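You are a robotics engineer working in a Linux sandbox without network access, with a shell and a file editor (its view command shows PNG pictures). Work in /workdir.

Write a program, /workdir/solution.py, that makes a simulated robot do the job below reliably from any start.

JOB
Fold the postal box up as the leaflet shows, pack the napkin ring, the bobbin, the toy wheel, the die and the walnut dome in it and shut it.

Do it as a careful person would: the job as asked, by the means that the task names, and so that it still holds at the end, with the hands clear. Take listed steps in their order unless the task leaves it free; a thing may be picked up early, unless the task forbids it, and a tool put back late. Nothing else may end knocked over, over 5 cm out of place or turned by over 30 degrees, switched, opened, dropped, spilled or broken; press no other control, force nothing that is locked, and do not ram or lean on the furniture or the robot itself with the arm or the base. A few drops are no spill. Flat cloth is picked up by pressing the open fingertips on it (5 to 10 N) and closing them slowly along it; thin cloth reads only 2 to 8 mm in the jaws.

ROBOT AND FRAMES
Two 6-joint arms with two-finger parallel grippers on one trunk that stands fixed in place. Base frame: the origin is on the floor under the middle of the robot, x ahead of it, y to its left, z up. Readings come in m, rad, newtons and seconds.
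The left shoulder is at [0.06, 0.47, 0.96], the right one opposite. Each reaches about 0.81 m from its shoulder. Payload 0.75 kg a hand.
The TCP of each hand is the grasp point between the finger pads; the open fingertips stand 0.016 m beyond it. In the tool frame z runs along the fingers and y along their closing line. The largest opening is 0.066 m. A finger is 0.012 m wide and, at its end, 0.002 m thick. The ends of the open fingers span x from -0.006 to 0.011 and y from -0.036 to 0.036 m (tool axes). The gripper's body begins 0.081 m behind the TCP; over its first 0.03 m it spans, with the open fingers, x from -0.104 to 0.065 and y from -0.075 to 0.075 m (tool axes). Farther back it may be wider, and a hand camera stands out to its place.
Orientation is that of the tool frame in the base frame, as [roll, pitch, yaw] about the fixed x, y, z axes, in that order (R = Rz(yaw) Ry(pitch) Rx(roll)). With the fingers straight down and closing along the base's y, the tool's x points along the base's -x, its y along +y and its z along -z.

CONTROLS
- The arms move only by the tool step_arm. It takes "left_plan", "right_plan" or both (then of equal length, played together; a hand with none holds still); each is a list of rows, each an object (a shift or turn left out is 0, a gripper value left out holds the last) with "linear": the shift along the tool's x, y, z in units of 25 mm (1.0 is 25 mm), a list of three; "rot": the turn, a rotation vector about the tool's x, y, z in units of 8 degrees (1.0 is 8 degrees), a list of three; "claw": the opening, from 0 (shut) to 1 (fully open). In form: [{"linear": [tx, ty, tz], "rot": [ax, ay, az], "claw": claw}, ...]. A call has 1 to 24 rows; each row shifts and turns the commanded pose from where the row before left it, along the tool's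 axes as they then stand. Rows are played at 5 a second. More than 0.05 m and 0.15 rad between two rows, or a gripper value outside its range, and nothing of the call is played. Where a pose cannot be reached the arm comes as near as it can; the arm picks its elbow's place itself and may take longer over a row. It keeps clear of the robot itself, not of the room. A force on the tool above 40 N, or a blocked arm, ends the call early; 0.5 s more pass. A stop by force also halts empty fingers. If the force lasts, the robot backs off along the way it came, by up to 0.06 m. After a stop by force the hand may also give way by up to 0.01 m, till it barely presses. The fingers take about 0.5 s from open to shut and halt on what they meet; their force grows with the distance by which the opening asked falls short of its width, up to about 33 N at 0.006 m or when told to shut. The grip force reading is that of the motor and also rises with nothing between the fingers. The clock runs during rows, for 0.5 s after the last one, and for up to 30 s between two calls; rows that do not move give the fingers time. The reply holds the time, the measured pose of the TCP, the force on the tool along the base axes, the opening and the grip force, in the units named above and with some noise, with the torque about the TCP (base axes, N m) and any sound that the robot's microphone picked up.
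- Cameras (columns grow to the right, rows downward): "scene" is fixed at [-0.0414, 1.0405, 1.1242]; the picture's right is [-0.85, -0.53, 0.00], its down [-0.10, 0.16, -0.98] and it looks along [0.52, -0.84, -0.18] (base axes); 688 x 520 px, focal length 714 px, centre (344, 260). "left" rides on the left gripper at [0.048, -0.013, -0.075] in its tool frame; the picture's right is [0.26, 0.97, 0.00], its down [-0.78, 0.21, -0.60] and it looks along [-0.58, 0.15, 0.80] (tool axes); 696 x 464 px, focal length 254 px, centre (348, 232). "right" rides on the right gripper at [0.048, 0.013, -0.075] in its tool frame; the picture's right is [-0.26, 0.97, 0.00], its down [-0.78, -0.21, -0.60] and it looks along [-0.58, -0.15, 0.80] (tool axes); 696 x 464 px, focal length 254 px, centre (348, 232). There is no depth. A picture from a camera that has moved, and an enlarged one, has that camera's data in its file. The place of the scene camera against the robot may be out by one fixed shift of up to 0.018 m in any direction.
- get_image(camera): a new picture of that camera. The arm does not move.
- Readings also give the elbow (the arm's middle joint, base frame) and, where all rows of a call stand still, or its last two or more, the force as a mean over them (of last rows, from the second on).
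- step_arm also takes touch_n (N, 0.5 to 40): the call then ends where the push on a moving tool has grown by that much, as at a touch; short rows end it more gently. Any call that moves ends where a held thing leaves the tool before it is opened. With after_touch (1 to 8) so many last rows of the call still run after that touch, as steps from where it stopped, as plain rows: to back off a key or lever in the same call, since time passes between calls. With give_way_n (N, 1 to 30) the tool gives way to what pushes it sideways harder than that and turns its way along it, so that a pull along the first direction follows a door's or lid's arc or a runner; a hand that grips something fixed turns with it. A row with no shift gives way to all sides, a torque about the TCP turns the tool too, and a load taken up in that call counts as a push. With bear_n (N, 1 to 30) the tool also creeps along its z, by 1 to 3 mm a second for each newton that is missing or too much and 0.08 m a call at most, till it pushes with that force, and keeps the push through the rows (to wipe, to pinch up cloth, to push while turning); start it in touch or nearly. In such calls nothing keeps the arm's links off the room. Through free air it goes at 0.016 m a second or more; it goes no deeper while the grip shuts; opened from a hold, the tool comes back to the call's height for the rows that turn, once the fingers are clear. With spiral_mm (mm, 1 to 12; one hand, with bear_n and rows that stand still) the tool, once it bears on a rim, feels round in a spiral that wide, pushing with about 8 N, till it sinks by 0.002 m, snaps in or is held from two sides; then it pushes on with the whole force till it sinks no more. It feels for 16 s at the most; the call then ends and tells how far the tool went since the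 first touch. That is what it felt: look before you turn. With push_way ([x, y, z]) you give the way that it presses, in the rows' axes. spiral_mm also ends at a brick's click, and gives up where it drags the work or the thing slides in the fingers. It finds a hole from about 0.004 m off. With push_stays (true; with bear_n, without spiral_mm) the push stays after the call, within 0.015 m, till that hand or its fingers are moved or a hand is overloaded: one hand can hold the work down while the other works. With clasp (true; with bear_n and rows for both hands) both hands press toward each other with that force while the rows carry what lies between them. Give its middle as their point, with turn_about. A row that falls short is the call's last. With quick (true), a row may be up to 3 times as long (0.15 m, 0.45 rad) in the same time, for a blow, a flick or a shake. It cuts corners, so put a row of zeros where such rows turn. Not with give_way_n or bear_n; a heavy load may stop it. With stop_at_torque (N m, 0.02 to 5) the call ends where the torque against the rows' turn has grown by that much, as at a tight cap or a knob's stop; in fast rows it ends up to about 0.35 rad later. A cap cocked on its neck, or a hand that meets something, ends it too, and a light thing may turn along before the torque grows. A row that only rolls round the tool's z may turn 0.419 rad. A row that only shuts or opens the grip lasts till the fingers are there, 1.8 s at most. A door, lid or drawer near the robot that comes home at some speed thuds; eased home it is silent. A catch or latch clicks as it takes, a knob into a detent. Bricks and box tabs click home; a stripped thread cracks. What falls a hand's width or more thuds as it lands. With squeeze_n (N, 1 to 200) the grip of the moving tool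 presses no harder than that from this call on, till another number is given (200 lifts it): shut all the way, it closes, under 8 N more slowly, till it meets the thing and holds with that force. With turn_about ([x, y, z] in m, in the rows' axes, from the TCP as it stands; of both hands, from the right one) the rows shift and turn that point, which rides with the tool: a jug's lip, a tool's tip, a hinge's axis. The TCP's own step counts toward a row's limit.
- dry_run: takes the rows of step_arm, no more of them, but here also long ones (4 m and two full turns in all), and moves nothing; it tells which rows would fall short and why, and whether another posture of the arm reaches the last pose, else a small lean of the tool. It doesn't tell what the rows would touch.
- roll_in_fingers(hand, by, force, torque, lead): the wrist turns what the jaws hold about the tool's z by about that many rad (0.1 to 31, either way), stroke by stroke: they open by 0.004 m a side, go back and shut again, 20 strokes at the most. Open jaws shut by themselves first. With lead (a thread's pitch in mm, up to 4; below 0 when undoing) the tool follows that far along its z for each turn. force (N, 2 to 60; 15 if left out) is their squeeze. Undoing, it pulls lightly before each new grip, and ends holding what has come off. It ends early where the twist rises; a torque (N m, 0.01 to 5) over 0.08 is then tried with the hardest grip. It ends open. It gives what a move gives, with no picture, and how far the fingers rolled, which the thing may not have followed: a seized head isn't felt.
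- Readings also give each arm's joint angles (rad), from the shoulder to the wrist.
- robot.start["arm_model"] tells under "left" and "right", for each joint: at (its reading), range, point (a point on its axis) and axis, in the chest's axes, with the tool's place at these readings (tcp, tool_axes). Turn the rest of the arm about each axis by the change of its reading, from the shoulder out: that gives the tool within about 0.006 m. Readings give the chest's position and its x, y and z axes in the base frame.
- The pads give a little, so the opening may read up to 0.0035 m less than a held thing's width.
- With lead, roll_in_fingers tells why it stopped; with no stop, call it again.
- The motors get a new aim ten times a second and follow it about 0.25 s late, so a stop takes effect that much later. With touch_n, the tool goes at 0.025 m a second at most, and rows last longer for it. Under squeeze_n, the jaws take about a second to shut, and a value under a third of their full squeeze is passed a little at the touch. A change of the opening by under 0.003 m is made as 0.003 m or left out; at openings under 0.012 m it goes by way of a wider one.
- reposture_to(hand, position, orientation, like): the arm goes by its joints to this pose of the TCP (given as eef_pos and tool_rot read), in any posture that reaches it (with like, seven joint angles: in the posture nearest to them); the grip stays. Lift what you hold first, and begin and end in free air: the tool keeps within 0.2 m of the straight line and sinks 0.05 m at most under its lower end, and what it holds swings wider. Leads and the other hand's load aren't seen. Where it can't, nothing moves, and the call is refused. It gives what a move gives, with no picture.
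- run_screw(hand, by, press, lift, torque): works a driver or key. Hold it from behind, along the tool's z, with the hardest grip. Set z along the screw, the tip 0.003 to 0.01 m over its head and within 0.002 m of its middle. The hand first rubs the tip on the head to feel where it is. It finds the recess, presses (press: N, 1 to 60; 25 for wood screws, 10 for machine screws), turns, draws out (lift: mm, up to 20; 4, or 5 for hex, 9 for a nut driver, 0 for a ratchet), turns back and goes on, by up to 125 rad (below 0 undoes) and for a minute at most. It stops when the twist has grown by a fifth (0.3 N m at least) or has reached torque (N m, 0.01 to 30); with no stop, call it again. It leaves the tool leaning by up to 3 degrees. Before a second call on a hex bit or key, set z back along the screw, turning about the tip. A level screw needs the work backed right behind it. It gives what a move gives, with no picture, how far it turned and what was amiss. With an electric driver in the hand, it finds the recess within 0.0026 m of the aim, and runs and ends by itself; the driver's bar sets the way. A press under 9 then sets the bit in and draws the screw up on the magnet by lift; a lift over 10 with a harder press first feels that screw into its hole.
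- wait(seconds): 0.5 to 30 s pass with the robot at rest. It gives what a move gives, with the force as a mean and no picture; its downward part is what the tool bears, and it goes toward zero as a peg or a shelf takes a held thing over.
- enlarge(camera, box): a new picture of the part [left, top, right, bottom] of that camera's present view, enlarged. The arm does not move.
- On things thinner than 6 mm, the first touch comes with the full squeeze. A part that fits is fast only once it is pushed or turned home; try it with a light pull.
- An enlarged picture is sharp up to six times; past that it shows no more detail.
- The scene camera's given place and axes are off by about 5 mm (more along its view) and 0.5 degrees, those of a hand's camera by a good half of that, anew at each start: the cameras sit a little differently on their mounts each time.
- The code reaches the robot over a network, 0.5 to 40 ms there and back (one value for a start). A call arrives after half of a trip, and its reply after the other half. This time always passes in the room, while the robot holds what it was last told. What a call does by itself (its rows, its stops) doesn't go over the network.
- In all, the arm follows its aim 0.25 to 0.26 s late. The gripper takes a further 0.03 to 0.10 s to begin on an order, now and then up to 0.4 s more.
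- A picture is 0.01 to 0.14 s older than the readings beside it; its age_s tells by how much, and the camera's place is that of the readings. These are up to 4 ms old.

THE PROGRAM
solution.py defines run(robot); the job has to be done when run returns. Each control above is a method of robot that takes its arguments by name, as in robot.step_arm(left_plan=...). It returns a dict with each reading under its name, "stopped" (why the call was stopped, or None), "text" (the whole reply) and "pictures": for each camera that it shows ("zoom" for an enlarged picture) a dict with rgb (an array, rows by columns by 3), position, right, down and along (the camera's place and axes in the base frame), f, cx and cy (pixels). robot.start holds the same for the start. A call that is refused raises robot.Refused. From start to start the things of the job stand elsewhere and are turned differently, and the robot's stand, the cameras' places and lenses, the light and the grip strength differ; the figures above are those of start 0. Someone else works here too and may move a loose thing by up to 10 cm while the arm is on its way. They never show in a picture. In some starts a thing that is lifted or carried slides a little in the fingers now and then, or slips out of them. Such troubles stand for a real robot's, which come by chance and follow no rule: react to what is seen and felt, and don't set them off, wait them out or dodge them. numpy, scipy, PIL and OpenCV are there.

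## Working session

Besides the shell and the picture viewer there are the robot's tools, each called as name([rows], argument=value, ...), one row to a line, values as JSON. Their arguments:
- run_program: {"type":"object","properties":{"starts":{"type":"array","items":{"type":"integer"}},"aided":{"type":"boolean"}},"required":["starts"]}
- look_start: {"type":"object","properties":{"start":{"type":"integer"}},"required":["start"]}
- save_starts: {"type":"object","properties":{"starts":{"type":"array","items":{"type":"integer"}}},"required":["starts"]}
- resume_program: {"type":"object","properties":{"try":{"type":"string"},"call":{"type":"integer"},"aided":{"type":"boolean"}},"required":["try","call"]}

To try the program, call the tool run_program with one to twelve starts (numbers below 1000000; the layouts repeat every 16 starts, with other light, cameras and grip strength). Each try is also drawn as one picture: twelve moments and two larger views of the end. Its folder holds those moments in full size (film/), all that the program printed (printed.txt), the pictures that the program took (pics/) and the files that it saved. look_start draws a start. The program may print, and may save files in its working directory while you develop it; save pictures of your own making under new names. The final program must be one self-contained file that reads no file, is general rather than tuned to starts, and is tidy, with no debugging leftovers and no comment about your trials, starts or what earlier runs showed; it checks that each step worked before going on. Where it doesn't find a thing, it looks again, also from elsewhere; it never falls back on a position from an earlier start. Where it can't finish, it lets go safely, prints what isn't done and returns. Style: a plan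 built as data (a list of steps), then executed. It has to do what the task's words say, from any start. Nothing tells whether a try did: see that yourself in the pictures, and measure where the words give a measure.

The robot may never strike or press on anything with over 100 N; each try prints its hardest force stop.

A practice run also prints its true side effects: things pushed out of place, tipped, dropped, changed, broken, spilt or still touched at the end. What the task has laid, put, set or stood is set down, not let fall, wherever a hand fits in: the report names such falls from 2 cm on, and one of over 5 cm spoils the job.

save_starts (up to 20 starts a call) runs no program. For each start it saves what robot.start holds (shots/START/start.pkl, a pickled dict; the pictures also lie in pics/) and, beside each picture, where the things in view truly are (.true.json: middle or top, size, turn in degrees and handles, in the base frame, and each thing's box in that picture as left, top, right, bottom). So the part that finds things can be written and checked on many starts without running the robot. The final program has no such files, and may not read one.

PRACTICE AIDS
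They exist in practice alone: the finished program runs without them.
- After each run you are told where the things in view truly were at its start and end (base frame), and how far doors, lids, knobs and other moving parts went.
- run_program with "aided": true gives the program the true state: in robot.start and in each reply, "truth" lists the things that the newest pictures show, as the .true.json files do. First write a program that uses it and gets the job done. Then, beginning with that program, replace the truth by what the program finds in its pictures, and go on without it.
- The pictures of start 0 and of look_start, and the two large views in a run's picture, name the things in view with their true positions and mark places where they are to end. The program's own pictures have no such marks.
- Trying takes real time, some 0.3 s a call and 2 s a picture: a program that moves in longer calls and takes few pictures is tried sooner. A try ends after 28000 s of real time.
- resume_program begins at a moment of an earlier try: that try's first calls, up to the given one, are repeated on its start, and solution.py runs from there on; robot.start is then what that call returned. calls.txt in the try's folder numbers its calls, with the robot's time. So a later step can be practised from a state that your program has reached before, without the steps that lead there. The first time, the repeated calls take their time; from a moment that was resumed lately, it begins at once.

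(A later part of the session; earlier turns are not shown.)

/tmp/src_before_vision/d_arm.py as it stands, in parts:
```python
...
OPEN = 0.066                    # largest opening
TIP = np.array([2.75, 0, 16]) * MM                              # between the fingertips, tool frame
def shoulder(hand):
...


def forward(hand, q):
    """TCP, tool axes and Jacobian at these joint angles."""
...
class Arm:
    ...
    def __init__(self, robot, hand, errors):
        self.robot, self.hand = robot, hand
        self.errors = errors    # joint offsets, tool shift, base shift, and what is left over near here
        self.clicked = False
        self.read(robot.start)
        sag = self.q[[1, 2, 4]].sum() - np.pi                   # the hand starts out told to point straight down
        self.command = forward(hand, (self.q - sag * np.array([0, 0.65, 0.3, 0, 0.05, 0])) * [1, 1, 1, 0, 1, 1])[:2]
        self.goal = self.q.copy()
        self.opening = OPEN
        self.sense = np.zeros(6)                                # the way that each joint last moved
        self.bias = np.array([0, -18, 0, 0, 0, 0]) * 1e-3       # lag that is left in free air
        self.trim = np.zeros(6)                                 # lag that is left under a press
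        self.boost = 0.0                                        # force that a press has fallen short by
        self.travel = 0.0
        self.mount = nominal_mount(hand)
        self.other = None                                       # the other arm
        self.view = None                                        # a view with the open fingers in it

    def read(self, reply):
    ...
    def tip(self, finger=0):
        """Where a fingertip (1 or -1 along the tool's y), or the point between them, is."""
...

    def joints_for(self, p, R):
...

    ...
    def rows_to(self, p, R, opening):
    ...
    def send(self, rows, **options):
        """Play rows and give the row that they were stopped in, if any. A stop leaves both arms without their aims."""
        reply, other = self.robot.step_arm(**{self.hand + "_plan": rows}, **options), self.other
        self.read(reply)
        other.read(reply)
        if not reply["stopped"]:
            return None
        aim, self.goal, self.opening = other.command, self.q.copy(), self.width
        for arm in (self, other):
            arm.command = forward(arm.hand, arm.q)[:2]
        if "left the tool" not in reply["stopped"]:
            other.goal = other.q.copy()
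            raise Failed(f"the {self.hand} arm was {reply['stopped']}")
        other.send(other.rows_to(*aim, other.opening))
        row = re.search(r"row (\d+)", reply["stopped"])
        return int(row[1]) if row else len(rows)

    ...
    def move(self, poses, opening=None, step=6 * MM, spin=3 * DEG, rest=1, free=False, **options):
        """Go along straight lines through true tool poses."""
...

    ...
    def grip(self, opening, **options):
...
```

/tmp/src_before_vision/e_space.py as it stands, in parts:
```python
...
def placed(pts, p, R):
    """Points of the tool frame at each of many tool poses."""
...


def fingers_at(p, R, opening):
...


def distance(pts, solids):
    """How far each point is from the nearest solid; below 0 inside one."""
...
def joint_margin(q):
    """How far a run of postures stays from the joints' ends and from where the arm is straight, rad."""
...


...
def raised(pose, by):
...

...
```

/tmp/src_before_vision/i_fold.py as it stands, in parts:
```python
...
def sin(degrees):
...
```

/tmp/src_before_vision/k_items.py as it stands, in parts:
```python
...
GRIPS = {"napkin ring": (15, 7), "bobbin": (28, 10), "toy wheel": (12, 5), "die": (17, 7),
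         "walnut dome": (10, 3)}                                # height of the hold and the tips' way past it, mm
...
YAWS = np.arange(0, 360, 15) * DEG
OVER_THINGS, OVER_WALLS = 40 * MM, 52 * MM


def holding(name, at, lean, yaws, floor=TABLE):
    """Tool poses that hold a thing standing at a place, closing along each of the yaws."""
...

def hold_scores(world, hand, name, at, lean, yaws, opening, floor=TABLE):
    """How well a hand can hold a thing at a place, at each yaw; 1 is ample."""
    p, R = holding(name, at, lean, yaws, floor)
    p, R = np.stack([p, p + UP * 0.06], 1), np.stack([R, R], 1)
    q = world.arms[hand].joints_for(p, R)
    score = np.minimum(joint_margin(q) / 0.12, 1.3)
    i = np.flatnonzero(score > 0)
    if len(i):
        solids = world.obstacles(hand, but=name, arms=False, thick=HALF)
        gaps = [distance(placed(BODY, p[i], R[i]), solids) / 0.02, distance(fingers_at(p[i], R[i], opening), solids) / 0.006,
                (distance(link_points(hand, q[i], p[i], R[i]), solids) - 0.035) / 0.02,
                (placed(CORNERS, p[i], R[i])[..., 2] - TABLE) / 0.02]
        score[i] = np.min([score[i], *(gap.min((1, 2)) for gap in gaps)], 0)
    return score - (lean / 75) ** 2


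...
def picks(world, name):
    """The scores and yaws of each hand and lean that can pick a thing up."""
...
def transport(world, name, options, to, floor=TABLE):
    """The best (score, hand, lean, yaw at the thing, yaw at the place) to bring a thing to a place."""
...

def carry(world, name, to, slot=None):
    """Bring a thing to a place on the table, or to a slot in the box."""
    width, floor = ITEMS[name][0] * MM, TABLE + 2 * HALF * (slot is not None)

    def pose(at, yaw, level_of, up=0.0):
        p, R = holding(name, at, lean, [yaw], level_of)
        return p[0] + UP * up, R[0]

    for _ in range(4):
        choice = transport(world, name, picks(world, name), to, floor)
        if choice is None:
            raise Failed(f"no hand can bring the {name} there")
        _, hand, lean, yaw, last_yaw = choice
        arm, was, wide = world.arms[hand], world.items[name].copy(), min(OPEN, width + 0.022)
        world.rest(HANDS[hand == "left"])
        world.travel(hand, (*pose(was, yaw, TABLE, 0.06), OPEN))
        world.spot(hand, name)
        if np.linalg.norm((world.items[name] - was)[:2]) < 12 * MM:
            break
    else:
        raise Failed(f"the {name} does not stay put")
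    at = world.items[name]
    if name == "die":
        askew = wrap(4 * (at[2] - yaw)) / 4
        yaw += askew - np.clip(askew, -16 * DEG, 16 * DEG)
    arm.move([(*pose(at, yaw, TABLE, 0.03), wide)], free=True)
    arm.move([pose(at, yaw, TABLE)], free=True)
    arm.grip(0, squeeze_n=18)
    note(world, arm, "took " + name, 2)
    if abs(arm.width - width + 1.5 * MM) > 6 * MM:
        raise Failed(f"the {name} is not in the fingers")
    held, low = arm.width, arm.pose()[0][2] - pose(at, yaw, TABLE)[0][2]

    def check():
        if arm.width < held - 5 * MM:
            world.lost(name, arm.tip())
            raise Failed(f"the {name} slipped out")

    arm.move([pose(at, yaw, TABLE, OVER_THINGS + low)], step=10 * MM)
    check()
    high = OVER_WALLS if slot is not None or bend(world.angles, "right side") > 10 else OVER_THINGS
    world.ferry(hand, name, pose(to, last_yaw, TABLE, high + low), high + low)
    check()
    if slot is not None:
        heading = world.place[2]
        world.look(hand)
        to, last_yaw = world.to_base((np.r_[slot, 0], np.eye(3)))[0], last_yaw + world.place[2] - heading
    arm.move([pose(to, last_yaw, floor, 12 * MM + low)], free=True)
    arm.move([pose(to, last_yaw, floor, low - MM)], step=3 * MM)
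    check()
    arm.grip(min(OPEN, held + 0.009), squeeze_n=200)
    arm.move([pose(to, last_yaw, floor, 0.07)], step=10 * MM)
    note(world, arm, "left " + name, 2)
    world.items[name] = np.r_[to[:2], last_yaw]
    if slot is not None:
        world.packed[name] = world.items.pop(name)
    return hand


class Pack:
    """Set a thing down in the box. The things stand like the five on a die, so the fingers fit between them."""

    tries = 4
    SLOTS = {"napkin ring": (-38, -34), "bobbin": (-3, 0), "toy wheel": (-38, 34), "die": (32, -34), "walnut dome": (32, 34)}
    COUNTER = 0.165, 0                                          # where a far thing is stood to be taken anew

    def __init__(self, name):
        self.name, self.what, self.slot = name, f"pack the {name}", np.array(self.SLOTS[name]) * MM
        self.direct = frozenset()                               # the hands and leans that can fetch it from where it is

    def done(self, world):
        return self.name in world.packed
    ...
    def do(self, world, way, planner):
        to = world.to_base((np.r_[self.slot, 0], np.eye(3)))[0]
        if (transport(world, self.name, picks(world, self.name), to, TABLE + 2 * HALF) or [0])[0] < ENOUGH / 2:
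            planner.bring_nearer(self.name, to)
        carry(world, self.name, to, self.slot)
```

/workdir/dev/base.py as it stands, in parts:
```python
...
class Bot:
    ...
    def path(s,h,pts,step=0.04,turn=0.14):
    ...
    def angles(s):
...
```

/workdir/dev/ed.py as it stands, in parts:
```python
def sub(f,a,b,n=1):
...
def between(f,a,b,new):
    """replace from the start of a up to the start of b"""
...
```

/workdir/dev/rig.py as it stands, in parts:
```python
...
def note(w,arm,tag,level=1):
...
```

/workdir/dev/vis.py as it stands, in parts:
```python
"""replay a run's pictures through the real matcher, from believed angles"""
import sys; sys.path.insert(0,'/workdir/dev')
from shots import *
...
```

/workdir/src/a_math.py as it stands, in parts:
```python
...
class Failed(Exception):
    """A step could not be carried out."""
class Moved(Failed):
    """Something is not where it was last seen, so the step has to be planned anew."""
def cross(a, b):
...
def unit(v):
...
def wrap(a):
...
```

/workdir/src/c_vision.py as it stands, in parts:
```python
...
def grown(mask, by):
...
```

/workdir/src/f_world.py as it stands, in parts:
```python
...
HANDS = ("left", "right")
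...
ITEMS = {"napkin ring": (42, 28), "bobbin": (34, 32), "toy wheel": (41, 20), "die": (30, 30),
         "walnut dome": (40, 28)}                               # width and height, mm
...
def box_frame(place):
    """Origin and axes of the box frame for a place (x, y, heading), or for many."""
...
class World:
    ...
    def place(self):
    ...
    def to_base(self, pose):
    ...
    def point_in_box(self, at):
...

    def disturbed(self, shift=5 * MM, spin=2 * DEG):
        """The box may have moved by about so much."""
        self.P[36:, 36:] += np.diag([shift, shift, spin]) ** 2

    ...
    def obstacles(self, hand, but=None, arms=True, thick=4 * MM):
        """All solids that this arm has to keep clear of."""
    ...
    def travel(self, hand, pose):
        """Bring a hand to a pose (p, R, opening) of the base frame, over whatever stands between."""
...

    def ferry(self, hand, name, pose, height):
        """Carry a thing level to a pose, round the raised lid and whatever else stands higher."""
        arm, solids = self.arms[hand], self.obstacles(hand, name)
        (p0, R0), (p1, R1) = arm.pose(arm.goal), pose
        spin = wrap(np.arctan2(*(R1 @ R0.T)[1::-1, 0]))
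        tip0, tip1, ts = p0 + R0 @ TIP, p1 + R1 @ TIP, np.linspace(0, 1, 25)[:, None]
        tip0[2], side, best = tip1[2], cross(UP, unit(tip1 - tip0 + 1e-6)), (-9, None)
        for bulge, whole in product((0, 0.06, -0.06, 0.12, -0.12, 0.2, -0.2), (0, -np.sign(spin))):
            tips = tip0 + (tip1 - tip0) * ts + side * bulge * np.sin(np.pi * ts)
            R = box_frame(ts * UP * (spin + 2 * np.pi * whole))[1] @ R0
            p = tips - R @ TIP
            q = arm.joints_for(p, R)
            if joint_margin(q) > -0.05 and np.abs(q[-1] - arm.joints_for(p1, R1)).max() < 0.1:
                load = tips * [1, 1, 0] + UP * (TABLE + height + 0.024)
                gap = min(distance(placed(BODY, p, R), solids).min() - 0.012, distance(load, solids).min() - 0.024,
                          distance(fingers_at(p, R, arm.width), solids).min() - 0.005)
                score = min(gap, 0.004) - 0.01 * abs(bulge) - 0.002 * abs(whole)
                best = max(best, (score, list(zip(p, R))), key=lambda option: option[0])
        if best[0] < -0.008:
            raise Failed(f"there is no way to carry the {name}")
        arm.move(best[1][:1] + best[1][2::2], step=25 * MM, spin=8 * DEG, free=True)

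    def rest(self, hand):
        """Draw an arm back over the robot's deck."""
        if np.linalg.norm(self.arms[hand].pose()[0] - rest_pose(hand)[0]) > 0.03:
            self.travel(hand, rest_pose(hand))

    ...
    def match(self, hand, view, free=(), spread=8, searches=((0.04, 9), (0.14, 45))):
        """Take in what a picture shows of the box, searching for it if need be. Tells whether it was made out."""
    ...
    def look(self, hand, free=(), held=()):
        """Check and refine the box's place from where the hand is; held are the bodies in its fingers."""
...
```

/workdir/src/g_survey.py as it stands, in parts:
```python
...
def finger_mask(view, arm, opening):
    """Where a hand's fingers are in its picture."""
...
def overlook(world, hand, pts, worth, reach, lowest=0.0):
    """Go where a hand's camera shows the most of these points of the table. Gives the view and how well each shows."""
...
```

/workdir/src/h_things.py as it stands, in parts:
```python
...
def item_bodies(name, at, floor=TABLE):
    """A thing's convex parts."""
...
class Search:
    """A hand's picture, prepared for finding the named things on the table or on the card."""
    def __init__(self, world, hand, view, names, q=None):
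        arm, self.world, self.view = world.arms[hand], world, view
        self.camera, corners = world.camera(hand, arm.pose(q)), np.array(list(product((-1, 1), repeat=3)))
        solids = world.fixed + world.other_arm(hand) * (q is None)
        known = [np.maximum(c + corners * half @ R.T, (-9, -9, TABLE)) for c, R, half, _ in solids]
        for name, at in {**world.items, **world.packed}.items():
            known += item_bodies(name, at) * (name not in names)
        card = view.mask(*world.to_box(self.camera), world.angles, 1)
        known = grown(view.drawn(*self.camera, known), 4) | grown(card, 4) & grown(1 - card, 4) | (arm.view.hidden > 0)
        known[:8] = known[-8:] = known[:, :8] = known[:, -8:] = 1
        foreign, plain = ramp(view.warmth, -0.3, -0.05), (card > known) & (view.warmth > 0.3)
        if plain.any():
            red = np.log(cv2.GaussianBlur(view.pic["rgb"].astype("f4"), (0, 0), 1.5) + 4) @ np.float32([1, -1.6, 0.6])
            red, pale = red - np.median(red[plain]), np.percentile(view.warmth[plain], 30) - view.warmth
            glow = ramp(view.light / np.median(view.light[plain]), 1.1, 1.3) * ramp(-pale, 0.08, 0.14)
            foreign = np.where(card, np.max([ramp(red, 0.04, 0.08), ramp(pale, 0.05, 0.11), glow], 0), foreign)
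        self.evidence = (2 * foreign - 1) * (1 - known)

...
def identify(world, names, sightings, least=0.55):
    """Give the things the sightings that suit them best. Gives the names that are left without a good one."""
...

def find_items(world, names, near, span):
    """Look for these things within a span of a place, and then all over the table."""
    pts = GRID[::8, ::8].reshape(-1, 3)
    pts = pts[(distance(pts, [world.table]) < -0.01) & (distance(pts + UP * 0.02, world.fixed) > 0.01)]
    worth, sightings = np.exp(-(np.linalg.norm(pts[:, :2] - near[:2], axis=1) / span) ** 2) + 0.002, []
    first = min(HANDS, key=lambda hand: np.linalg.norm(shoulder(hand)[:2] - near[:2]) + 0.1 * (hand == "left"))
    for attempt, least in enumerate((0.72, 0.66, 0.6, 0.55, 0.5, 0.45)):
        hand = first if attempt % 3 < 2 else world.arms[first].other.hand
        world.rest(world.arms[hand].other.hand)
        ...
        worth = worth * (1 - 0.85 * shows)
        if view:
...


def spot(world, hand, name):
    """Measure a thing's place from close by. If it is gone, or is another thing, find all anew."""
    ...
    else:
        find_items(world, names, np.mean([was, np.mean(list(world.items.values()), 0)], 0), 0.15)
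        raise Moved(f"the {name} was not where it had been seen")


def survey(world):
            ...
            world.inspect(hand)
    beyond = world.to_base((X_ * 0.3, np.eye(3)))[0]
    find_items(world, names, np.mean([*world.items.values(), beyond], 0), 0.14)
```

```bash
cd /workdir && cat > /tmp/e.py <<'E'
import sys; sys.path.insert(0,'/workdir/dev')
from ed import *
# things
sub('src/h_things.py',"grown(1 - card, 4) | (arm.view.hidden > 0)\n","grown(1 - card, 4)\n        known |= grown(finger_mask(view, arm, arm.width if q is None else OPEN), 12)\n")
between('src/h_things.py','def find_items(','def spot(','''def find_items(world, names, near=None):
    """Look for these things round where they were last seen, or else near a place, and then all over the table."""
    pts = GRID[::8, ::8].reshape(-1, 3)
    pts = pts[(distance(pts, [world.table]) < -0.01) & (distance(pts + UP * 0.02, world.fixed) > 0.01)]
    unseen, sightings, missing = np.ones(len(pts)), [], names
    for attempt, least in enumerate((0.72, 0.66, 0.6, 0.55, 0.5, 0.45, 0.45)):
        last = np.array([world.items.get(name, near)[:2] for name in missing])
        hands = sorted(HANDS, key=lambda hand: np.linalg.norm(shoulder(hand)[:2] - last.mean(0)) + 0.1 * (hand == "left"))
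        hand, apart = hands[attempt % 3 == 2], np.linalg.norm(pts[:, None, :2] - last, axis=2)
        world.rest(world.arms[hand].other.hand)
        worth = unseen * np.exp(-apart / (0.04 + 0.025 * attempt)).sum(1)
        view, shows = overlook(world, hand, pts, worth, 0.28 + 0.02 * attempt, TABLE + 0.13)
        unseen *= 1 - 0.85 * shows
        if view:
            world.match(hand, view, searches=())
            sightings += Search(world, hand, view, names).sightings(names)
        missing = identify(world, names, sightings, least)
        if not missing:
            break
    for name in names:
        if name in world.items and world.boxed(world.items[name]):
            world.packed[name] = world.items.pop(name)
        elif name in missing:
            raise Failed(f"the {name} is not to be seen")


''')
sub('src/h_things.py',"find_items(world, names, np.mean([was, np.mean(list(world.items.values()), 0)], 0), 0.15)","find_items(world, names)")
sub('src/h_things.py','''    beyond = world.to_base((X_ * 0.3, np.eye(3)))[0]
    find_items(world, names, np.mean([*world.items.values(), beyond], 0), 0.14)
''','''    find_items(world, names, world.to_base((X_ * 0.3, np.eye(3)))[0])
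''')
sub('src/f_world.py','''    def disturbed(self''','''    def boxed(self, at):
        """Whether a place of the table lies between the box's four walls."""
        return self.angles["back wall"] > 45 * DEG and np.abs(self.point_in_box(np.r_[at[:2], 0])[:2]).max() < 0.078

    def disturbed(self''')
between('src/f_world.py','    def ferry(','    def rest(','''    def ferry(self, hand, name, start, end, lowest):
        """Carry a thing between two holds, round the raised lid and no higher than need be; it ends at a least height."""
        arm, solids = self.arms[hand], self.obstacles(hand, name)
        (p0, R0), (p1, R1), ups = start, end, np.array([15, 28, 42, 53]) * MM
        spin = wrap(np.arctan2(*(R1 @ R0.T)[1::-1, 0]))
        tip0, tip1, ts = p0 + R0 @ TIP, p1 + R1 @ TIP, np.linspace(0, 1, 25)[:, None]
        side, best = cross(UP, unit(tip1 - tip0 + 1e-6)), (-9, None)
        for bulge, whole in product((0, 0.06, -0.06, 0.12, -0.12, 0.2, -0.2), (0, -np.sign(spin))):
            tips = tip0 + (tip1 - tip0) * ts + side * bulge * np.sin(np.pi * ts)
            R = box_frame(ts * UP * (spin + 2 * np.pi * whole))[1] @ R0
            p = tips - R @ TIP + ups[:, None, None] * UP
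            load = tips * [1, 1, 0] + (TABLE + ups[:, None, None] + 0.034) * UP
            gaps = np.min([distance(placed(BODY, p, R), solids).min(2) - 0.012, distance(load, solids) - 0.034,
                           distance(fingers_at(p, R, arm.width), solids).min(2) - 0.005], 0)
            k = np.minimum(gaps, 0.005).argmax(0)
            k[-1] = max(k[-1], np.searchsorted(ups, lowest))
            k = np.max([np.pad(k, 2, "edge")[n:n + len(k)] for n in range(5)], 0), np.arange(len(k))
            q = arm.joints_for(p[k], R)
            if joint_margin(q) > -0.05 and np.abs(q[-1] - arm.joints_for(p[k][-1], R1)).max() < 0.1:
                score = min(gaps[k].min(), 0.004) - 0.01 * abs(bulge) - 0.002 * abs(whole)
                best = max(best, (score, list(zip(p[k], R))), key=lambda option: option[0])
        if best[0] < -0.012:
            raise Failed(f"there is no way to carry the {name}")
        arm.move(best[1][:1], step=8 * MM, rest=0)
        arm.move(best[1][2::2], step=25 * MM, spin=8 * DEG, free=True)

''')
sub('src/k_items.py',"OVER_THINGS, OVER_WALLS = 40 * MM, 52 * MM\n","")
sub('src/k_items.py','''def hold_scores(''','''def hovering(p, R):
    """Where the tool waits over a hold, with the thing in its camera's sight."""
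    return p + UP * 0.04 - R[..., 2] * 0.025


def hold_scores(''')
sub('src/k_items.py',"np.stack([p, p + UP * 0.06], 1)","np.stack([p, hovering(p, R)], 1)")
between('src/k_items.py','def carry(','class Pack:','''def carry(world, name, to, slot=None):
    """Bring a thing to a place on the table, or to a slot in the box. If that fails, it is set down where it was."""
    width, floor = ITEMS[name][0] * MM, TABLE + 2 * HALF * (slot is not None)
    choice = transport(world, name, picks(world, name), to, floor)
    if choice is None:
        raise Failed(f"no hand can bring the {name} there")
    _, hand, lean, yaw, last_yaw = choice
    arm, was, low = world.arms[hand], world.items[name].copy(), 0.0

    def pose(at, yaw, level_of, up=0.0):
        p, R = holding(name, at, lean, [yaw], level_of)
        return p[0] + UP * (up + low), R[0]

    def set_down(at, yaw, level_of):
        arm.move([pose(at, yaw, level_of, 12 * MM)], free=True)
        arm.move([pose(at, yaw, level_of, -MM)], step=3 * MM)
        arm.load = None
        arm.grip(min(OPEN, arm.width + 0.009), squeeze_n=200)
        world.items[name] = np.r_[at[:2], yaw]
        if world.boxed(at):
            world.packed[name] = world.items.pop(name)
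        p, R = pose(at, yaw, level_of)
        arm.move([(p + UP * 0.035, R), (hovering(p, R), R)], step=10 * MM)
        note(world, arm, "left " + name, 2)

    world.rest(arm.other.hand)
    p, R = pose(was, yaw, TABLE)
    world.travel(hand, (hovering(p, R), R, OPEN))
    spot(world, hand, name)
    at = world.items[name]
    if np.linalg.norm((at - was)[:2]) > 15 * MM:
        raise Moved(f"the {name} has moved")
    if name == "die":
        askew = wrap(4 * (at[2] - yaw)) / 4
        yaw += askew - np.clip(askew, -16 * DEG, 16 * DEG)
    arm.move([(*pose(at, yaw, TABLE, 0.03), min(OPEN, width + 0.022))], free=True)
    arm.move([pose(at, yaw, TABLE)], free=True)
    arm.grip(0, squeeze_n=18)
    note(world, arm, "took " + name, 2)
    if not width - 14 * MM < arm.width < width + 6 * MM:
        raise Failed(f"the {name} is not in the fingers")
    low, arm.load = arm.pose()[0][2] - pose(at, yaw, TABLE)[0][2], (name, arm.width)
    try:
        world.ferry(hand, name, pose(at, yaw, TABLE), pose(to, last_yaw, TABLE), 0.05 * (slot is not None))
        if slot is not None:
            heading = world.place[2]
            world.look(hand, held=[body + arm.tip() * UP - UP * (TABLE + GRIPS[name][0] * MM) for body in item_bodies(name, arm.tip())])
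            to, last_yaw = world.to_base((np.r_[slot, 0], np.eye(3)))[0], last_yaw + world.place[2] - heading
        set_down(to, last_yaw, floor)
    except Failed:
        if name in world.items:
            world.items[name] = np.r_[arm.tip()[:2], 0]
        if arm.load:
            arm.opening, (p, R) = 0.0, arm.pose()
            arm.move([(p * [1, 1, 0] + UP * pose(at, yaw, TABLE, 0.053)[0][2], R)])
            world.ferry(hand, name, raised(arm.pose(), -0.053), pose(at, yaw, TABLE), 0)
            set_down(at, yaw, TABLE)
        raise
    return hand


''')
sub('src/k_items.py','''        to = world.to_base((np.r_[self.slot, 0], np.eye(3)))[0]
        if (transport''','''        others = [world.point_in_box(np.r_[at[:2], 0])[:2] for at in world.packed.values()] + [(1, 1)]
        slots = np.array([self.slot, *self.SLOTS.values(), *product(range(-45, 46, 5), repeat=2)]) * MM
        slots[0], slots[:, 0] = self.slot, np.minimum(slots[:, 0], 0.036)
        slot = slots[np.minimum(cKDTree(others).query(slots)[0], 0.044).argmax()]
        to = world.to_base((np.r_[slot, 0], np.eye(3)))[0]
        if (transport''')
sub('src/k_items.py',"np.array([self.slot, *self.SLOTS.values(), *product(range(-45, 46, 5), repeat=2)]) * MM\n        slots[0], slots[:, 0] = self.slot, np.minimum(slots[:, 0], 0.036)\n","np.array([self.SLOTS[self.name], *self.SLOTS.values(), *product(range(-50, 41, 5), range(-45, 46, 5))]) * MM\n")
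sub('src/k_items.py',"carry(world, self.name, to, self.slot)","carry(world, self.name, to, slot)")
sub('src/k_items.py',"    tries = 4\n    SLOTS","    tries, panels = 5, ()\n    SLOTS")
# arm
sub('src/d_arm.py',"        self.other = None ","        self.load = None                                        # the name and the width of what it carries\n        self.other = None ")
between('src/d_arm.py','        if not reply["stopped"]:','        row = re.search','''        stopped, aim = reply["stopped"], other.command
        if stopped:
            self.goal, self.opening = self.q.copy(), self.width
            for arm in (self, other):
                arm.command = forward(arm.hand, arm.q)[:2]
        if self.load and (self.width < self.load[1] - 5 * MM or "left the tool" in (stopped or "")):
            name, self.load = self.load[0], None
            raise Failed(f"the {name} slipped out")
        if not stopped:
            return None
        if "left the tool" not in stopped:
            other.goal = other.q.copy()
            raise Failed(f"a move of the {self.hand} arm was {stopped}")
        other.send(other.rows_to(*aim, other.opening))
''')
sub('src/d_arm.py','''re.search(r"row (\\d+)", reply["stopped"])''','''re.search(r"row (\\d+)", stopped)''')
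E
python /tmp/e.py; cat src/i_fold.py
```

```text
# ---------------------------------------------------------------- folding a panel with one hand
# One fingertip pins the card beside the crease while the other takes the panel's edge up and over.
# Figures here are in mm and degrees.

LEVERS = {"side": 43, "wing": 35, "flap": 34, "inner wall": 43.5}


def sin(degrees):
    return np.sin(degrees * DEG)


def cos(degrees):
    return np.cos(degrees * DEG)


def bend(angles, name):
    """How far a panel is folded. The inner wall's two creases count as one."""
    return (angles[name] + (name == "inner wall") * angles["wall top"]) / DEG


def bent(angles, name, degrees):
    if name == "inner wall":
        return {**angles, name: degrees * DEG / 2, "wall top": degrees * DEG / 2}
    return {**angles, name: degrees * DEG}


def springs_back(name, peak):
    """The angle that a panel comes to rest at after being folded so far."""
    return 0.585 * (peak - (28 if name == "inner wall" else 14)) + 3


def jaw_gap(length, angle, pin, tilt):
    """The opening at which the outer finger touches the panel, the inner tip being so far from the crease."""
    along, normal = np.array([cos(angle), sin(angle)]), np.array([sin(angle), -cos(angle)])
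    pts = np.r_[np.linspace(0, length, 200)[:, None] * along + 1.5 * normal, [length * along - 1.5 * normal]]
    across, up = ((pts - (-pin, 1.5)) @ [[cos(tilt), -sin(tilt)], [sin(tilt), cos(tilt)]]).T
    return np.max((across - np.tan(5.5 * DEG) * up)[up >= 0], initial=0)


def following(length, pin, start, first_tilt, tilt):
    """The panel's angle while its edge keeps its place on the tilting finger."""
    up = length * sin(start - first_tilt) + pin * (sin(tilt) - sin(first_tilt))
    return tilt + np.arcsin(np.clip(up / length, -1, 1)) / DEG


def prying(length, pin, start, first_tilt, most):
    """The tilts that lift the edge till closing the fingers can take over."""
    tilts = [first_tilt]
    while tilts[-1] < most and (len(tilts) < 3 or following(length, pin, start, first_tilt, tilts[-1]) - tilts[-1] < 38):
        tilts.append(min(most, tilts[-1] + min(1 + 0.25 * (tilts[-1] - first_tilt), 3)))
    return tilts[1:]


def rolling(length, pin, tilt, angle, end, most):
    """Pairs of tilt and panel angle that roll the panel over."""
    def on_arc(a):
        return np.arctan2(0.6 * length * sin(a), pin + 0.6 * length * cos(a)) / DEG

    top = min(most, on_arc(np.arange(90, 180)).max())
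    angles = np.linspace(angle, end, int(max((top - tilt) / 3.5, (end - angle) / 7)) + 2)[1:]
    ramp = tilt + (top - tilt) * np.minimum((angles - angle) / max(min(end, top + 65) - angle, 25), 1)
    return np.column_stack([np.where(angles > 125, np.minimum(ramp, on_arc(angles)), ramp), angles])


class Jaws:
    """Poses of a hand that closes across a crease. Places are given outwards and upwards from the crease."""

    def __init__(self, name, angles, along, flip, lean):
        two = name == "inner wall"
        at, self.out, self.up, self.axis = crease("wall top" if two else name, angles)
        self.at = at + (self.axis * along + self.out * 3.5 * two) * MM
        self.flip, self.lean = flip, lean

    def inner(self, tilt, opening, out, up=None):
        T = turn(self.axis * tilt * DEG)
        R = axes(T @ -self.up, self.flip * (T @ self.out)) @ turn(Y_ * self.lean * DEG)
        up = (1.5 + max(0, 2 * sin(tilt)) if up is None else up) + 4.8 * abs(sin(self.lean))
        return self.at + (self.out * out + self.up * up) * MM - R @ (TIP - Y_ * self.flip * opening * MM / 2), R, opening * MM

    def outer(self, tilt, opening, out, up=-1.5):
        return self.inner(tilt, opening, out - opening * cos(tilt), up - opening * sin(tilt))

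    def landed(self, world, arm):
        """The same jaws at the place along the crease where the hand has come down."""
        jaws = copy(self)
        jaws.at = self.at + self.axis * ((world.point_in_box(arm.tip()) - self.at) @ self.axis)
        return jaws

    def tip(self, world, arm, finger):
        """Where the inner (-1) or outer (1) fingertip is."""
        at = (world.point_in_box(arm.tip(finger * self.flip)) - self.at) / MM
        return at @ self.out, at @ self.up - 4.8 * abs(sin(self.lean))


class Fold:
    """One stroke, repeated if need be, that leaves a panel resting at no less than an angle."""

    tries = 5

    def __init__(self, name, least, aim, exact=False):
        self.name, self.least, self.aim, self.exact = name, least, aim, exact
        self.length = next(length for kind, length in LEVERS.items() if kind in name)
        self.what = f"fold the {name} to {least} degrees"
        self.extra = 0.0                                        # what the last stroke fell short by
        self.squeeze = 17 + (43 - min(self.length, 43)) / 4     # too little drops the edge, too much slides the card

    def done(self, world):
        return bend(world.angles, self.name) >= self.least

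    def result(self, angles):
        return bent(angles, self.name, max(self.aim, bend(angles, self.name)))

    def reach(self, start):
        """Where the outer tip comes down, the opening, the first tilt and the angle that the stroke ends at."""
        out = self.length * cos(start) + 4 + 2 * sin(start)
        opening = min(66, out + self.length + 2)
        end = 180 if opening - out > 0.85 * self.length else 135
        if self.exact:
            end = min(end, (self.aim + self.extra - springs_back(self.name, 0)) / 0.585 + 4)
        return out, opening, -np.arcsin(3 / opening) / DEG, end

    def ways(self, angles):
        start = bend(angles, self.name)
        out, opening, first, end = self.reach(start)
        pin, ways = opening - out, []
        others = panel_solids(angles, 8 * MM, [NAMES[k] for k in CARRIED[self.name]])
        near = panel_solids(angles, 3 * MM, [NAMES[k] for k in CARRIED[self.name]] + ["wall top"])
        tilts = (44, 39, 34) if start < 50 else (35, 30)
        places = (0,) if "wall" in self.name else (0, 25, -25)
        for most, along, flip, lean in product(tilts, places, (1, -1), (0, 10, -10, 20, -20, 30, -30)):
            jaws = Jaws(self.name, angles, along, flip, lean)
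            last = min(end, most + 90)
            poses = [jaws.outer(first, opening, out, 60), jaws.outer(first, opening, out),
                     jaws.inner(most * 0.6, opening - 10, -pin), jaws.inner(most, jaw_gap(self.length, last, pin, most), -pin)]
            cost = (abs(lean) / 40) ** 2 + abs(along) / 250 + (tilts[0] - most) / 35
            way = Way(poses, cost, [jaws.at, jaws.at - jaws.out * pin * MM], jaws=jaws, most=most)
            if way.room(others, near) > 0:
                ways.append(way)
        return ways

    def do(self, world, way):
        arm, jaws, length = world.arms[way.hand], way.jaws, self.length
        out, opening, tilt, end = self.reach(bend(world.angles, self.name))
        world.travel(arm.hand, world.to_base(jaws.outer(tilt, opening, out, 60)))
        world.look(arm.hand, [self.name])
        start = angle = bend(world.angles, self.name)
        if self.done(world):
            return
        out, opening, tilt, end = self.reach(start)
        landing = world.to_base((jaws.at + jaws.out * out * MM, np.eye(3)))[0]
        under = 4 * (start < 10 and distance(landing, [world.table]) > 14 * MM)     # beyond the table's edge
        tilt -= np.arcsin(under / opening) / DEG
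        finger = -jaws.flip * (1 if under else 0.4)
        pose = world.to_base(jaws.outer(tilt, opening, out, -1.5 - under))
        arm.move([raised(pose, 12 * MM)], free=True)
        arm.settle(*raised(pose, 9 * MM)[:2], tries=1)
        arm.move([pose], step=3 * MM, rest=0)
        arm.bear(pose, 11, finger, (1,))
        jaws, opening = jaws.landed(world, arm), arm.width / MM
        pin = -jaws.tip(world, arm, -1)[0]
        note(world, arm, "touch")
        pose, arm.opening = world.to_base(jaws.inner(tilt, opening, -pin)), arm.width
        if start - tilt < 38:
            pose = world.to_base(jaws.inner(tilt, min(opening - 3.1, jaw_gap(length, start, pin, tilt) + 1), -pin))
            arm.press([pose], 11, finger, squeeze_n=8)
            arm.boost = min(arm.boost, 3)
        arm.bear(pose, 26 if start - tilt < 38 else 20, finger, (0.8, 1))
        note(world, arm, "down")
        pin = -jaws.tip(world, arm, -1)[0]
        inner = -pin
        if start - tilt < 38:
            tilt, angle, pin, inner = self.pry(world, arm, jaws, start, tilt, pin, way.most)
        if angle - tilt > 33:
            tilt, angle = self.roll(world, arm, jaws, tilt, angle, pin, inner, end, way.most)
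        opening, inner = min(66, arm.width / MM + 8), jaws.tip(world, arm, -1)[0]
        arm.opening = arm.width + MM
        arm.press([world.to_base(jaws.inner(tilt, opening, inner))], 12, -jaws.flip)
        arm.move([world.to_base(jaws.inner(tilt, opening, inner, 10)), world.to_base(jaws.inner(0, 66, inner, 60))],
                 step=10 * MM, spin=5 * DEG)
        world.angles = bent(world.angles, self.name, max(start, springs_back(self.name, angle)))
        world.disturbed()
        was = world.to_base((jaws.at, np.eye(3)))[0]
        world.inspect(arm.hand, [self.name])
        if angle < 45:
            self.squeeze += 3 if (world.point_in_box(was) - jaws.at) @ jaws.out < 3 * MM else -2
        if start > 50:
            self.extra = np.clip(self.extra + self.aim - bend(world.angles, self.name), 0, 12)

    def pry(self, world, arm, jaws, start, first, pin, most):
        """Pinch the edge lightly and tilt the hand about the inner tip."""
        def gap(t):
            return jaw_gap(self.length, following(self.length, pin, start, first, t), pin, t)

        squeeze, tilt = self.squeeze - 0.3 * (start - first), first
        arm.grip((gap(first) - 10) * MM, squeeze_n=squeeze)
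        for _ in range(3):
            if arm.squeeze < 0.6 * squeeze:
                arm.grip(arm.opening)
        inner, inwards = jaws.tip(world, arm, -1)[0], -box_frame(world.place)[1] @ jaws.out
        pin += np.clip(arm.width / MM - gap(first) + 1.5, -8, 0)
        tilts = prying(self.length, pin, start, first, most)
        for part in np.array_split(tilts, max(1, len(tilts) // 3)):
            off = arm.width / MM - gap(tilt)
            shut = min(arm.opening, (gap(part[-1]) + off - 6) * MM)
            shut = arm.opening if arm.opening - shut < 0.1 * MM else min(shut, arm.opening - 3.1 * MM)
            arm.play([(arm.joints_for(*world.to_base(jaws.inner(t, gap(t) + off, inner))[:2]), shut, 28, -jaws.flip,
                       inwards * np.interp(t - first, (0, 3, 8, 28), (0, 6, 6, 4))) for t in part],
                     squeeze_n=max(4, squeeze - 0.5 * max(0, part.mean() - 8)))
            arm.adapt(28)
            tilt = part[-1]
            note(world, arm, f"pry {tilt:.0f} {gap(tilt) + off:.1f}", 2)
            if arm.width / MM - gap(tilt) - off < -4:
                break
        return tilt, following(self.length, pin, start, first, tilt), pin, inner

    def roll(self, world, arm, jaws, tilt, angle, pin, inner, end, most):
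        """Close the fingers to take the panel over, then let it come back slowly."""
        def at(t, a, tight=1.5):
            gap = min(66, jaw_gap(self.length, a, pin, t))
            return *world.to_base(jaws.inner(t, gap - tight / 2, inner))[:2], max(gap - tight, 0) * MM

        angles = np.arange(angle, max(end, angle + 1))
        angle = angles[np.argmin([abs(jaw_gap(self.length, a, pin, tilt) - arm.width / MM) for a in angles])]
        arm.opening, path, passed = arm.width, rolling(self.length, pin, tilt, angle, max(end, angle + 1), most), []
        for part in np.array_split(path, (len(path) + 3) // 4):
            arm.press([at(*step) for step in part], 21, -jaws.flip, squeeze_n=12, spin=5 * DEG)
            passed += list(part)
            note(world, arm, f"roll {part[-1][0]:.0f} {part[-1][1]:.0f} {arm.opening / MM:.1f}", 2)
            if arm.width - arm.opening > 5 * MM:
                break
        peak, arm.opening = passed[-1][1], arm.width
        loose = max(max(t for t, _ in passed) + 35, springs_back(self.name, peak) + 8)
        back = [step for step in passed[::-1] if step[1] > loose][1::2]
        back.append((back[-1][0] if back else passed[-1][0], min(loose, peak)))
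        arm.press([at(*step, 0) for step in back], 15, -jaws.flip, spin=6 * DEG, step=8 * MM)
        return back[-1][0], peak
```

```bash
cd /workdir && for n in 1 2 5 6; do echo == $n; grep -E "Trying|STOP" runs/086_start$n/out.txt | cut -c1-150; done; grep -n -B14 -A3 "STOP" runs/086_start1/out.txt | cut -c1-150 | head -24
```

```text
== 1
   STOP 135 stopped in row 6 (right hand): the force on the tool passed its limit at 44 N (the readings are from after the stop); th
Trying to fold the right side to 84 degrees: the right arm was stopped in row 6 (right hand): the force on the tool passed its limit at 44 N (the read
   STOP 243 stopped in row 6 (right hand): the force on the tool passed its limit at 42 N (the readings are from after the stop); th
Trying to fold the right side to 84 degrees: the right arm was stopped in row 6 (right hand): the force on the tool passed its limit at 42 N (the read
   STOP 334 stopped in row 7 (right hand): the force on the tool passed its limit at 43 N (the readings are from after the stop); th
Trying to fold the left side to 84 degrees: the right arm was stopped in row 7 (right hand): the force on the tool passed its limit at 43 N (the readi
Trying to turn the right back ear in: the left arm fell short.
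Trying to turn the right back ear in: the left arm fell short.
== 2
   STOP 160 stopped in row 7 (right hand): the force on the tool passed its limit at 46 N (the readings are from after the stop); th
Trying to fold the right side to 84 degrees: the right arm was stopped in row 7 (right hand): the force on the tool passed its limit at 46 N (the read
   STOP 247 stopped in row 1 (right hand): the held thing left the tool; the commanded pose is now the measured one
Trying to turn the right back ear in: the ear is not in the fingers.
Trying to turn the right back ear in: the ear is not in the fingers.
Trying to turn the right back ear in: the ear is not in the fingers.
== 5
   STOP 66 stopped in row 6 (right hand): the force on the tool passed its limit at 40 N (the readings are from after the stop); th
Trying to fold the right side to 24 degrees: the right arm was stopped in row 6 (right hand): the force on the tool passed its limit at 40 N (the read
   STOP 141 stopped in row 8 (right hand): the force on the tool passed its limit at 40 N (the readings are from after the stop); th
Trying to fold the right side to 84 degrees: the right arm was stopped in row 8 (right hand): the force on the tool passed its limit at 40 N (the read
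   STOP 251 stopped in row 7 (right hand): the force on the tool passed its limit at 47 N (the readings are from after the stop); th
Trying to fold the left side to 84 degrees: the right arm was stopped in row 7 (right hand): the force on the tool passed its limit at 47 N (the readi
   STOP 392 stopped in row 3 (right hand): the held thing left the tool; the commanded pose is now the measured one
   STOP 473 stopped in row 2 (right hand): the force on the tool passed its limit at 46 N (the readings are from after the stop); th
Trying to lock the front wall: the left arm was stopped in row 2 (right hand): the force on the tool passed its limit at 46 N (the readings are from a
   STOP 513 stopped in row 2 (left hand): the held thing left the tool; the commanded pose is now the measured one
   STOP 517 stopped in row 17 (left hand): the held thing left the tool; the commanded pose is now the measured one
   STOP 519 stopped in row 2 (left hand): the held thing left the tool; the commanded pose is now the measured one
   STOP 591 stopped in row 1 (right hand): the force on the tool passed its limit at 40 N (the readings are from after the stop); th
Trying to fold the right lid wing to 50 degrees: the right arm was stopped in row 1 (right hand): the force on the tool passed its limit at 40 N (the 
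== 6
Trying to fold the right side to 24 degrees: the bobbin is not in the fingers.
   STOP 110 stopped in row 4 (right hand): the force on the tool passed its limit at 40 N (the readings are from after the stop); th
Trying to fold the right side to 24 degrees: the right arm was stopped in row 4 (right hand): the force on the tool passed its limit at 40 N (the read
   STOP 327 stopped in row 1 (right hand): the force on the tool passed its limit at 40 N (the readings are from after the stop); th
Trying to turn the right front ear in: the left arm was stopped in row 1 (right hand): the force on the tool passed its limit at 40 N (the readings ar
Trying to lock the front wall: the finger does not get under the front wall.
Trying to lock the front wall: the inner wall does not go over.
56- 114 down: r tips [ -0.8 104.3 -2.3] [-1.1 38.4 0.7] lag [-0.3 0.1 0.8] F [-0. 1. 21.] w 66.0/66.0 sq 0
57- 115 roll 30 95 52.8: r tips [-1.3 83.5 27.1] [-0.9 38.6 1.7] lag [-0.1 0.6 1.3] F [ 1. 0. 22.] w 51.6/52.8 sq 0
58- 116 roll 35 123 35.3: r tips [-0.9 67.1 21.7] [-0.8 39.1 2. ] lag [-0.4 0. 1.1] F [ 5. 0. 23.] w 34.3/35.3 sq 0
59- 117 roll 34 144 25.7: r tips [-1.2 62.3 17.6] [-1.2 39.5 1.9] lag [ 0. -1.5 0.4] F [ 2. 1. 25.] w 27.6/25.7 sq 4
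60- 118 roll 20 165 17.9: r tips [-0.7 61.6 14.3] [-0.7 42.5 7. ] lag [-0.5 -4.7 -5.2] F [-4. 1. 27.] w 20.4/17.9 sq 6
61-   T 123 {right side: 80, right front ear: -5, left front ear: 1, right back ear: -5, box: (0.344, -0.155, 34.0, 0)}
62-  doubt 2.0  123 look r n 298 good 0.85 dx [ 1.6  1.6 -0.2] err [-0.1  5.6] 1.0 {'right side': (78, 80)}
63-  route from [0.138 0.349] 35 -> here right cost 0.00 score 0.61 {'most': 35} (1, 0)
64-  125 look r n 158 good 0.94 dx [ 0.3 -0.1  0.3] err [-0.3  5.5] 1.1 {'right side': (79, 80)}
65- 129 touch: r tips [-1.2 96.4 -2.1] [-0.8 38.2 0.7] lag [ 1. -1.1 0.7] F [-3. -1. 10.] w 58.3/59.3 sq 0
66- 131 down: r tips [-0.9 96.5 -2. ] [-0.8 38. 0.7] lag [-0.1 0.1 0.7] F [ 2. 2. 19.] w 58.6/58.3 sq 1
67- 132 roll 35 106 47.5: r tips [-0.4 75.9 28.6] [-0.2 38.1 1.9] lag [-0.7 0.8 1.2] F [ 2. 1. 18.] w 46.3/47.5 sq 0
68- 133 roll 35 133 31.2: r tips [-0.6 63.3 19.2] [-0.6 38.8 2. ] lag [-0.4 0. 1.2] F [ 4. -0. 22.] w 30.0/31.2 sq 0
69- 134 roll 25 160 19.8: r tips [-0.8 61.7 14.4] [-1. 41. 4.4] lag [-0. -3.8 -2.7] F [-2. 2. 23.] w 23.0/19.8 sq 6
70:   STOP 135 stopped in row 6 (right hand): the force on the tool passed its limit at 44 N (the readings are from after the stop); th
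71-Trying to fold the right side to 84 degrees: the right arm was stopped in row 6 (right hand): the force on the tool passed its limit at 44 N (the r
72-   T 141 {right side: 84, left front ear: 0, right back ear: -8, right front ear: -8, box: (0.356, -0.167, 37.0, 0)}
73-  doubt 0.8  141 look r n 275 good 0.92 dx [-1.9 -3.4 -0.7] err [-1.4  4.5] 1.2 
--
97-  route from [0.136 0.366] 38 -> [0.21  0.337] 34 right cost 0.00 score 1.30 {'most': 35} (1, 0)
98-  route from [0.136 0.366] 38 -> [0.15  0.337] 34 right cost 0.00 score 0.77 {'most': 35} (1, 0)
99-   T 222 {die: (0.591, 0.062, 0.755, 0)}
100-  222 look r n 109 good 0.94 dx [-0.4  0.3 -0. ] err [-1.   4.6] 1.2 
101- 227 drag: r tips [ 4. 27.8 0.7] [-52. 31.8 0.8] lag [-0.6 2.8 0.7] F [-6. -7. 18.] w 56.2/56.0 sq 0
```

```bash
cd /workdir && cat > /tmp/r.py <<'E'
import re,glob,sys
import numpy as np
for f in sorted(sum([glob.glob(f'/workdir/runs/{p}*/out.txt') for p in sys.argv[1:]],[])):
    L=open(f).read().split('\n'); step=''; last=None; stop=False
    for l in L:
        if l.startswith('MARK'): step=l.split(']')[1].strip()
        m=re.search(r'roll (\d+) (\d+) ([\d.]+): (.) tips \[(.*?)\] \[(.*?)\] lag \[(.*?)\] F \[(.*?)\] w ([\d.]+)/([\d.]+) sq (\d+)',l)
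        if m: last=m
        if 'STOP' in l and 'force' in l: stop=True
        if l.startswith('   T') and last and 'side' in step and re.search(step[9:18].strip()+r'e?: (\d+)',l):
            a,b=[np.array(last[k].split(),float) for k in (5,6)]
            if abs(a[1])<abs(b[1]): a,b=b,a
            ang=np.degrees(np.arctan2(a[2]-1.5,abs(a[1])-81.5))
            if int(last[2])>130: print(f.split('/')[-2],step[9:],'cmd',last[1],last[2],'outer',abs(a[1]),a[2],f'ang {ang:.0f} lever {np.hypot(a[2],abs(a[1])-81.5):.0f}','inner',abs(b[1]),b[2],'F',last[8].split()[-1],'w',last[9],last[10],'sq',last[11],'STOP' if stop else '',re.sub(r', box.*','',l[l.index('{'):]).replace('right','r').replace('left','l').replace(' ear',''))
            last=None; stop=False
E
python /tmp/r.py 079 086 | cut -c1-210
```

```text
086_start1 right side to 55 degrees cmd 44 135 outer 70.6 13.3 ang 133 lever 17 inner 59.1 2.1 F 19. w 16.1 15.9 sq 0  {r side: 69}
086_start1 right side to 84 degrees cmd 20 165 outer 61.6 14.3 ang 147 lever 25 inner 42.5 7.0 F 27. w 20.4 17.9 sq 6  {r side: 80, r front: -5, l front: 1, r back: -5
086_start1 right side to 84 degrees cmd 25 160 outer 61.7 14.4 ang 147 lever 24 inner 41.0 4.4 F 23. w 23.0 19.8 sq 6 STOP {r side: 84, l front: 0, r back: -8, r front: -8
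086_start1 right side to 84 degrees cmd 24 159 outer 61.7 13.1 ang 150 lever 24 inner 40.5 3.5 F 25. w 23.3 21.0 sq 6 STOP {r side: 85, r back: -9
086_start1 left side to 55 degrees cmd 44 135 outer 71.5 11.1 ang 136 lever 15 inner 61.9 1.8 F 24. w 13.4 13.5 sq 0  {l side: 70}
086_start1 left side to 84 degrees cmd 18 165 outer 61.6 13.7 ang 148 lever 24 inner 38.9 6.1 F 34. w 24.0 20.5 sq 7  {l side: 81, l back: -6, r front: -8, l front: -6}
086_start1 left side to 84 degrees cmd 26 159 outer 60.9 14.4 ang 148 lever 25 inner 41.2 4.4 F 28. w 22.1 19.4 sq 8 STOP {l side: 85, r side: 82, l back: -10, l front: -10, r back: -7
086_start2 right side to 55 degrees cmd 44 135 outer 70.0 11.6 ang 139 lever 16 inner 60.2 2.0 F 22. w 13.7 15.0 sq 3  {r side: 69, r back: -1, r front: -1}
086_start2 right side to 84 degrees cmd 21 165 outer 60.9 14.2 ang 148 lever 25 inner 42.8 7.1 F 23. w 19.4 17.5 sq 6  {r side: 81, r back: -6, r front: -6
086_start2 right side to 84 degrees cmd 25 158 outer 61.3 14.2 ang 148 lever 25 inner 40.3 4.2 F 21. w 23.2 21.1 sq 6 STOP {r side: 86, r back: -10, r front: -9
086_start2 left side to 55 degrees cmd 44 135 outer 71.5 11.1 ang 136 lever 15 inner 61.3 1.2 F 24. w 14.2 14.1 sq 3  {l side: 73, l back: -1, l front: -1
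086_start2 left side to 84 degrees cmd 18 165 outer 61.7 13.5 ang 149 lever 24 inner 40.1 6.4 F 30. w 22.7 20.6 sq 6  {l back: -6, l side: 82}
086_start2 left side to 84 degrees cmd 4 177 outer 59.7 12.5 ang 153 lever 25 inner 41.4 11.0 F 35. w 18.4 17.0 sq 3  {l side: 87, l front: -12, l back: -12
086_start5 right side to 55 degrees cmd 44 135 outer 72.5 12.0 ang 131 lever 15 inner 61.8 1.6 F 23. w 15.0 15.7 sq 0 STOP {r side: 68}
086_start5 right side to 84 degrees cmd 19 165 outer 60.6 13.0 ang 151 lever 25 inner 40.8 6.0 F 29. w 21.0 18.9 sq 6 STOP {r side: 81, r front: -7
086_start5 right side to 84 degrees cmd 19 165 outer 60.3 12.8 ang 152 lever 25 inner 40.5 5.7 F 30. w 21.0 19.2 sq 5  {r side: 84, r front: -8, r back: -8
086_start5 left side to 55 degrees cmd 44 135 outer 70.6 12.1 ang 136 lever 16 inner 59.5 1.3 F 23. w 15.5 15.5 sq 1  {l side: 70, l back: -1, l front: -1, front wall: 0}
086_start5 left side to 84 degrees cmd 18 165 outer 61.2 13.2 ang 150 lever 24 inner 39.3 6.0 F 31. w 23.0 20.7 sq 7  {l side: 82, l back: -7, l front: -7
086_start5 left side to 84 degrees cmd 27 157 outer 61.2 13.7 ang 149 lever 24 inner 41.1 3.1 F 23. w 22.7 20.8 sq 7 STOP {l side: 86, l back: -12, l front: -12
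086_start6 right side to 55 degrees cmd 44 135 outer 67.7 15.3 ang 135 lever 21 inner 53.6 1.5 F 21. w 19.7 19.4 sq 0  {r side: 70, front wall: 0, r front: -1}
086_start6 right side to 84 degrees cmd 20 165 outer 60.9 14.0 ang 149 lever 25 inner 43.1 7.4 F 21. w 19.0 18.0 sq 4  {r side: 81, r front: -4, r back: -4
086_start6 right side to 84 degrees cmd 2 178 outer 60.7 12.4 ang 152 lever 24 inner 42.2 11.3 F 32. w 18.5 17.6 sq 2  {r side: 86, r back: -11, r front: -11
086_start6 left side to 55 degrees cmd 44 135 outer 71.4 11.0 ang 137 lever 15 inner 61.5 1.3 F 24. w 13.9 13.9 sq 1  {l side: 69, l back: -1, l front: -1}
086_start6 left side to 84 degrees cmd 21 165 outer 60.3 13.6 ang 150 lever 25 inner 42.7 6.6 F 29. w 19.0 17.0 sq 7  {l side: 82, l back: -8, r front: -10, l front: -8
086_start6 left side to 84 degrees cmd 5 176 outer 58.9 13.0 ang 153 lever 26 inner 40.7 11.2 F 37. w 18.3 16.5 sq 4  {l side: 87, l front: -15, l back: -16
```

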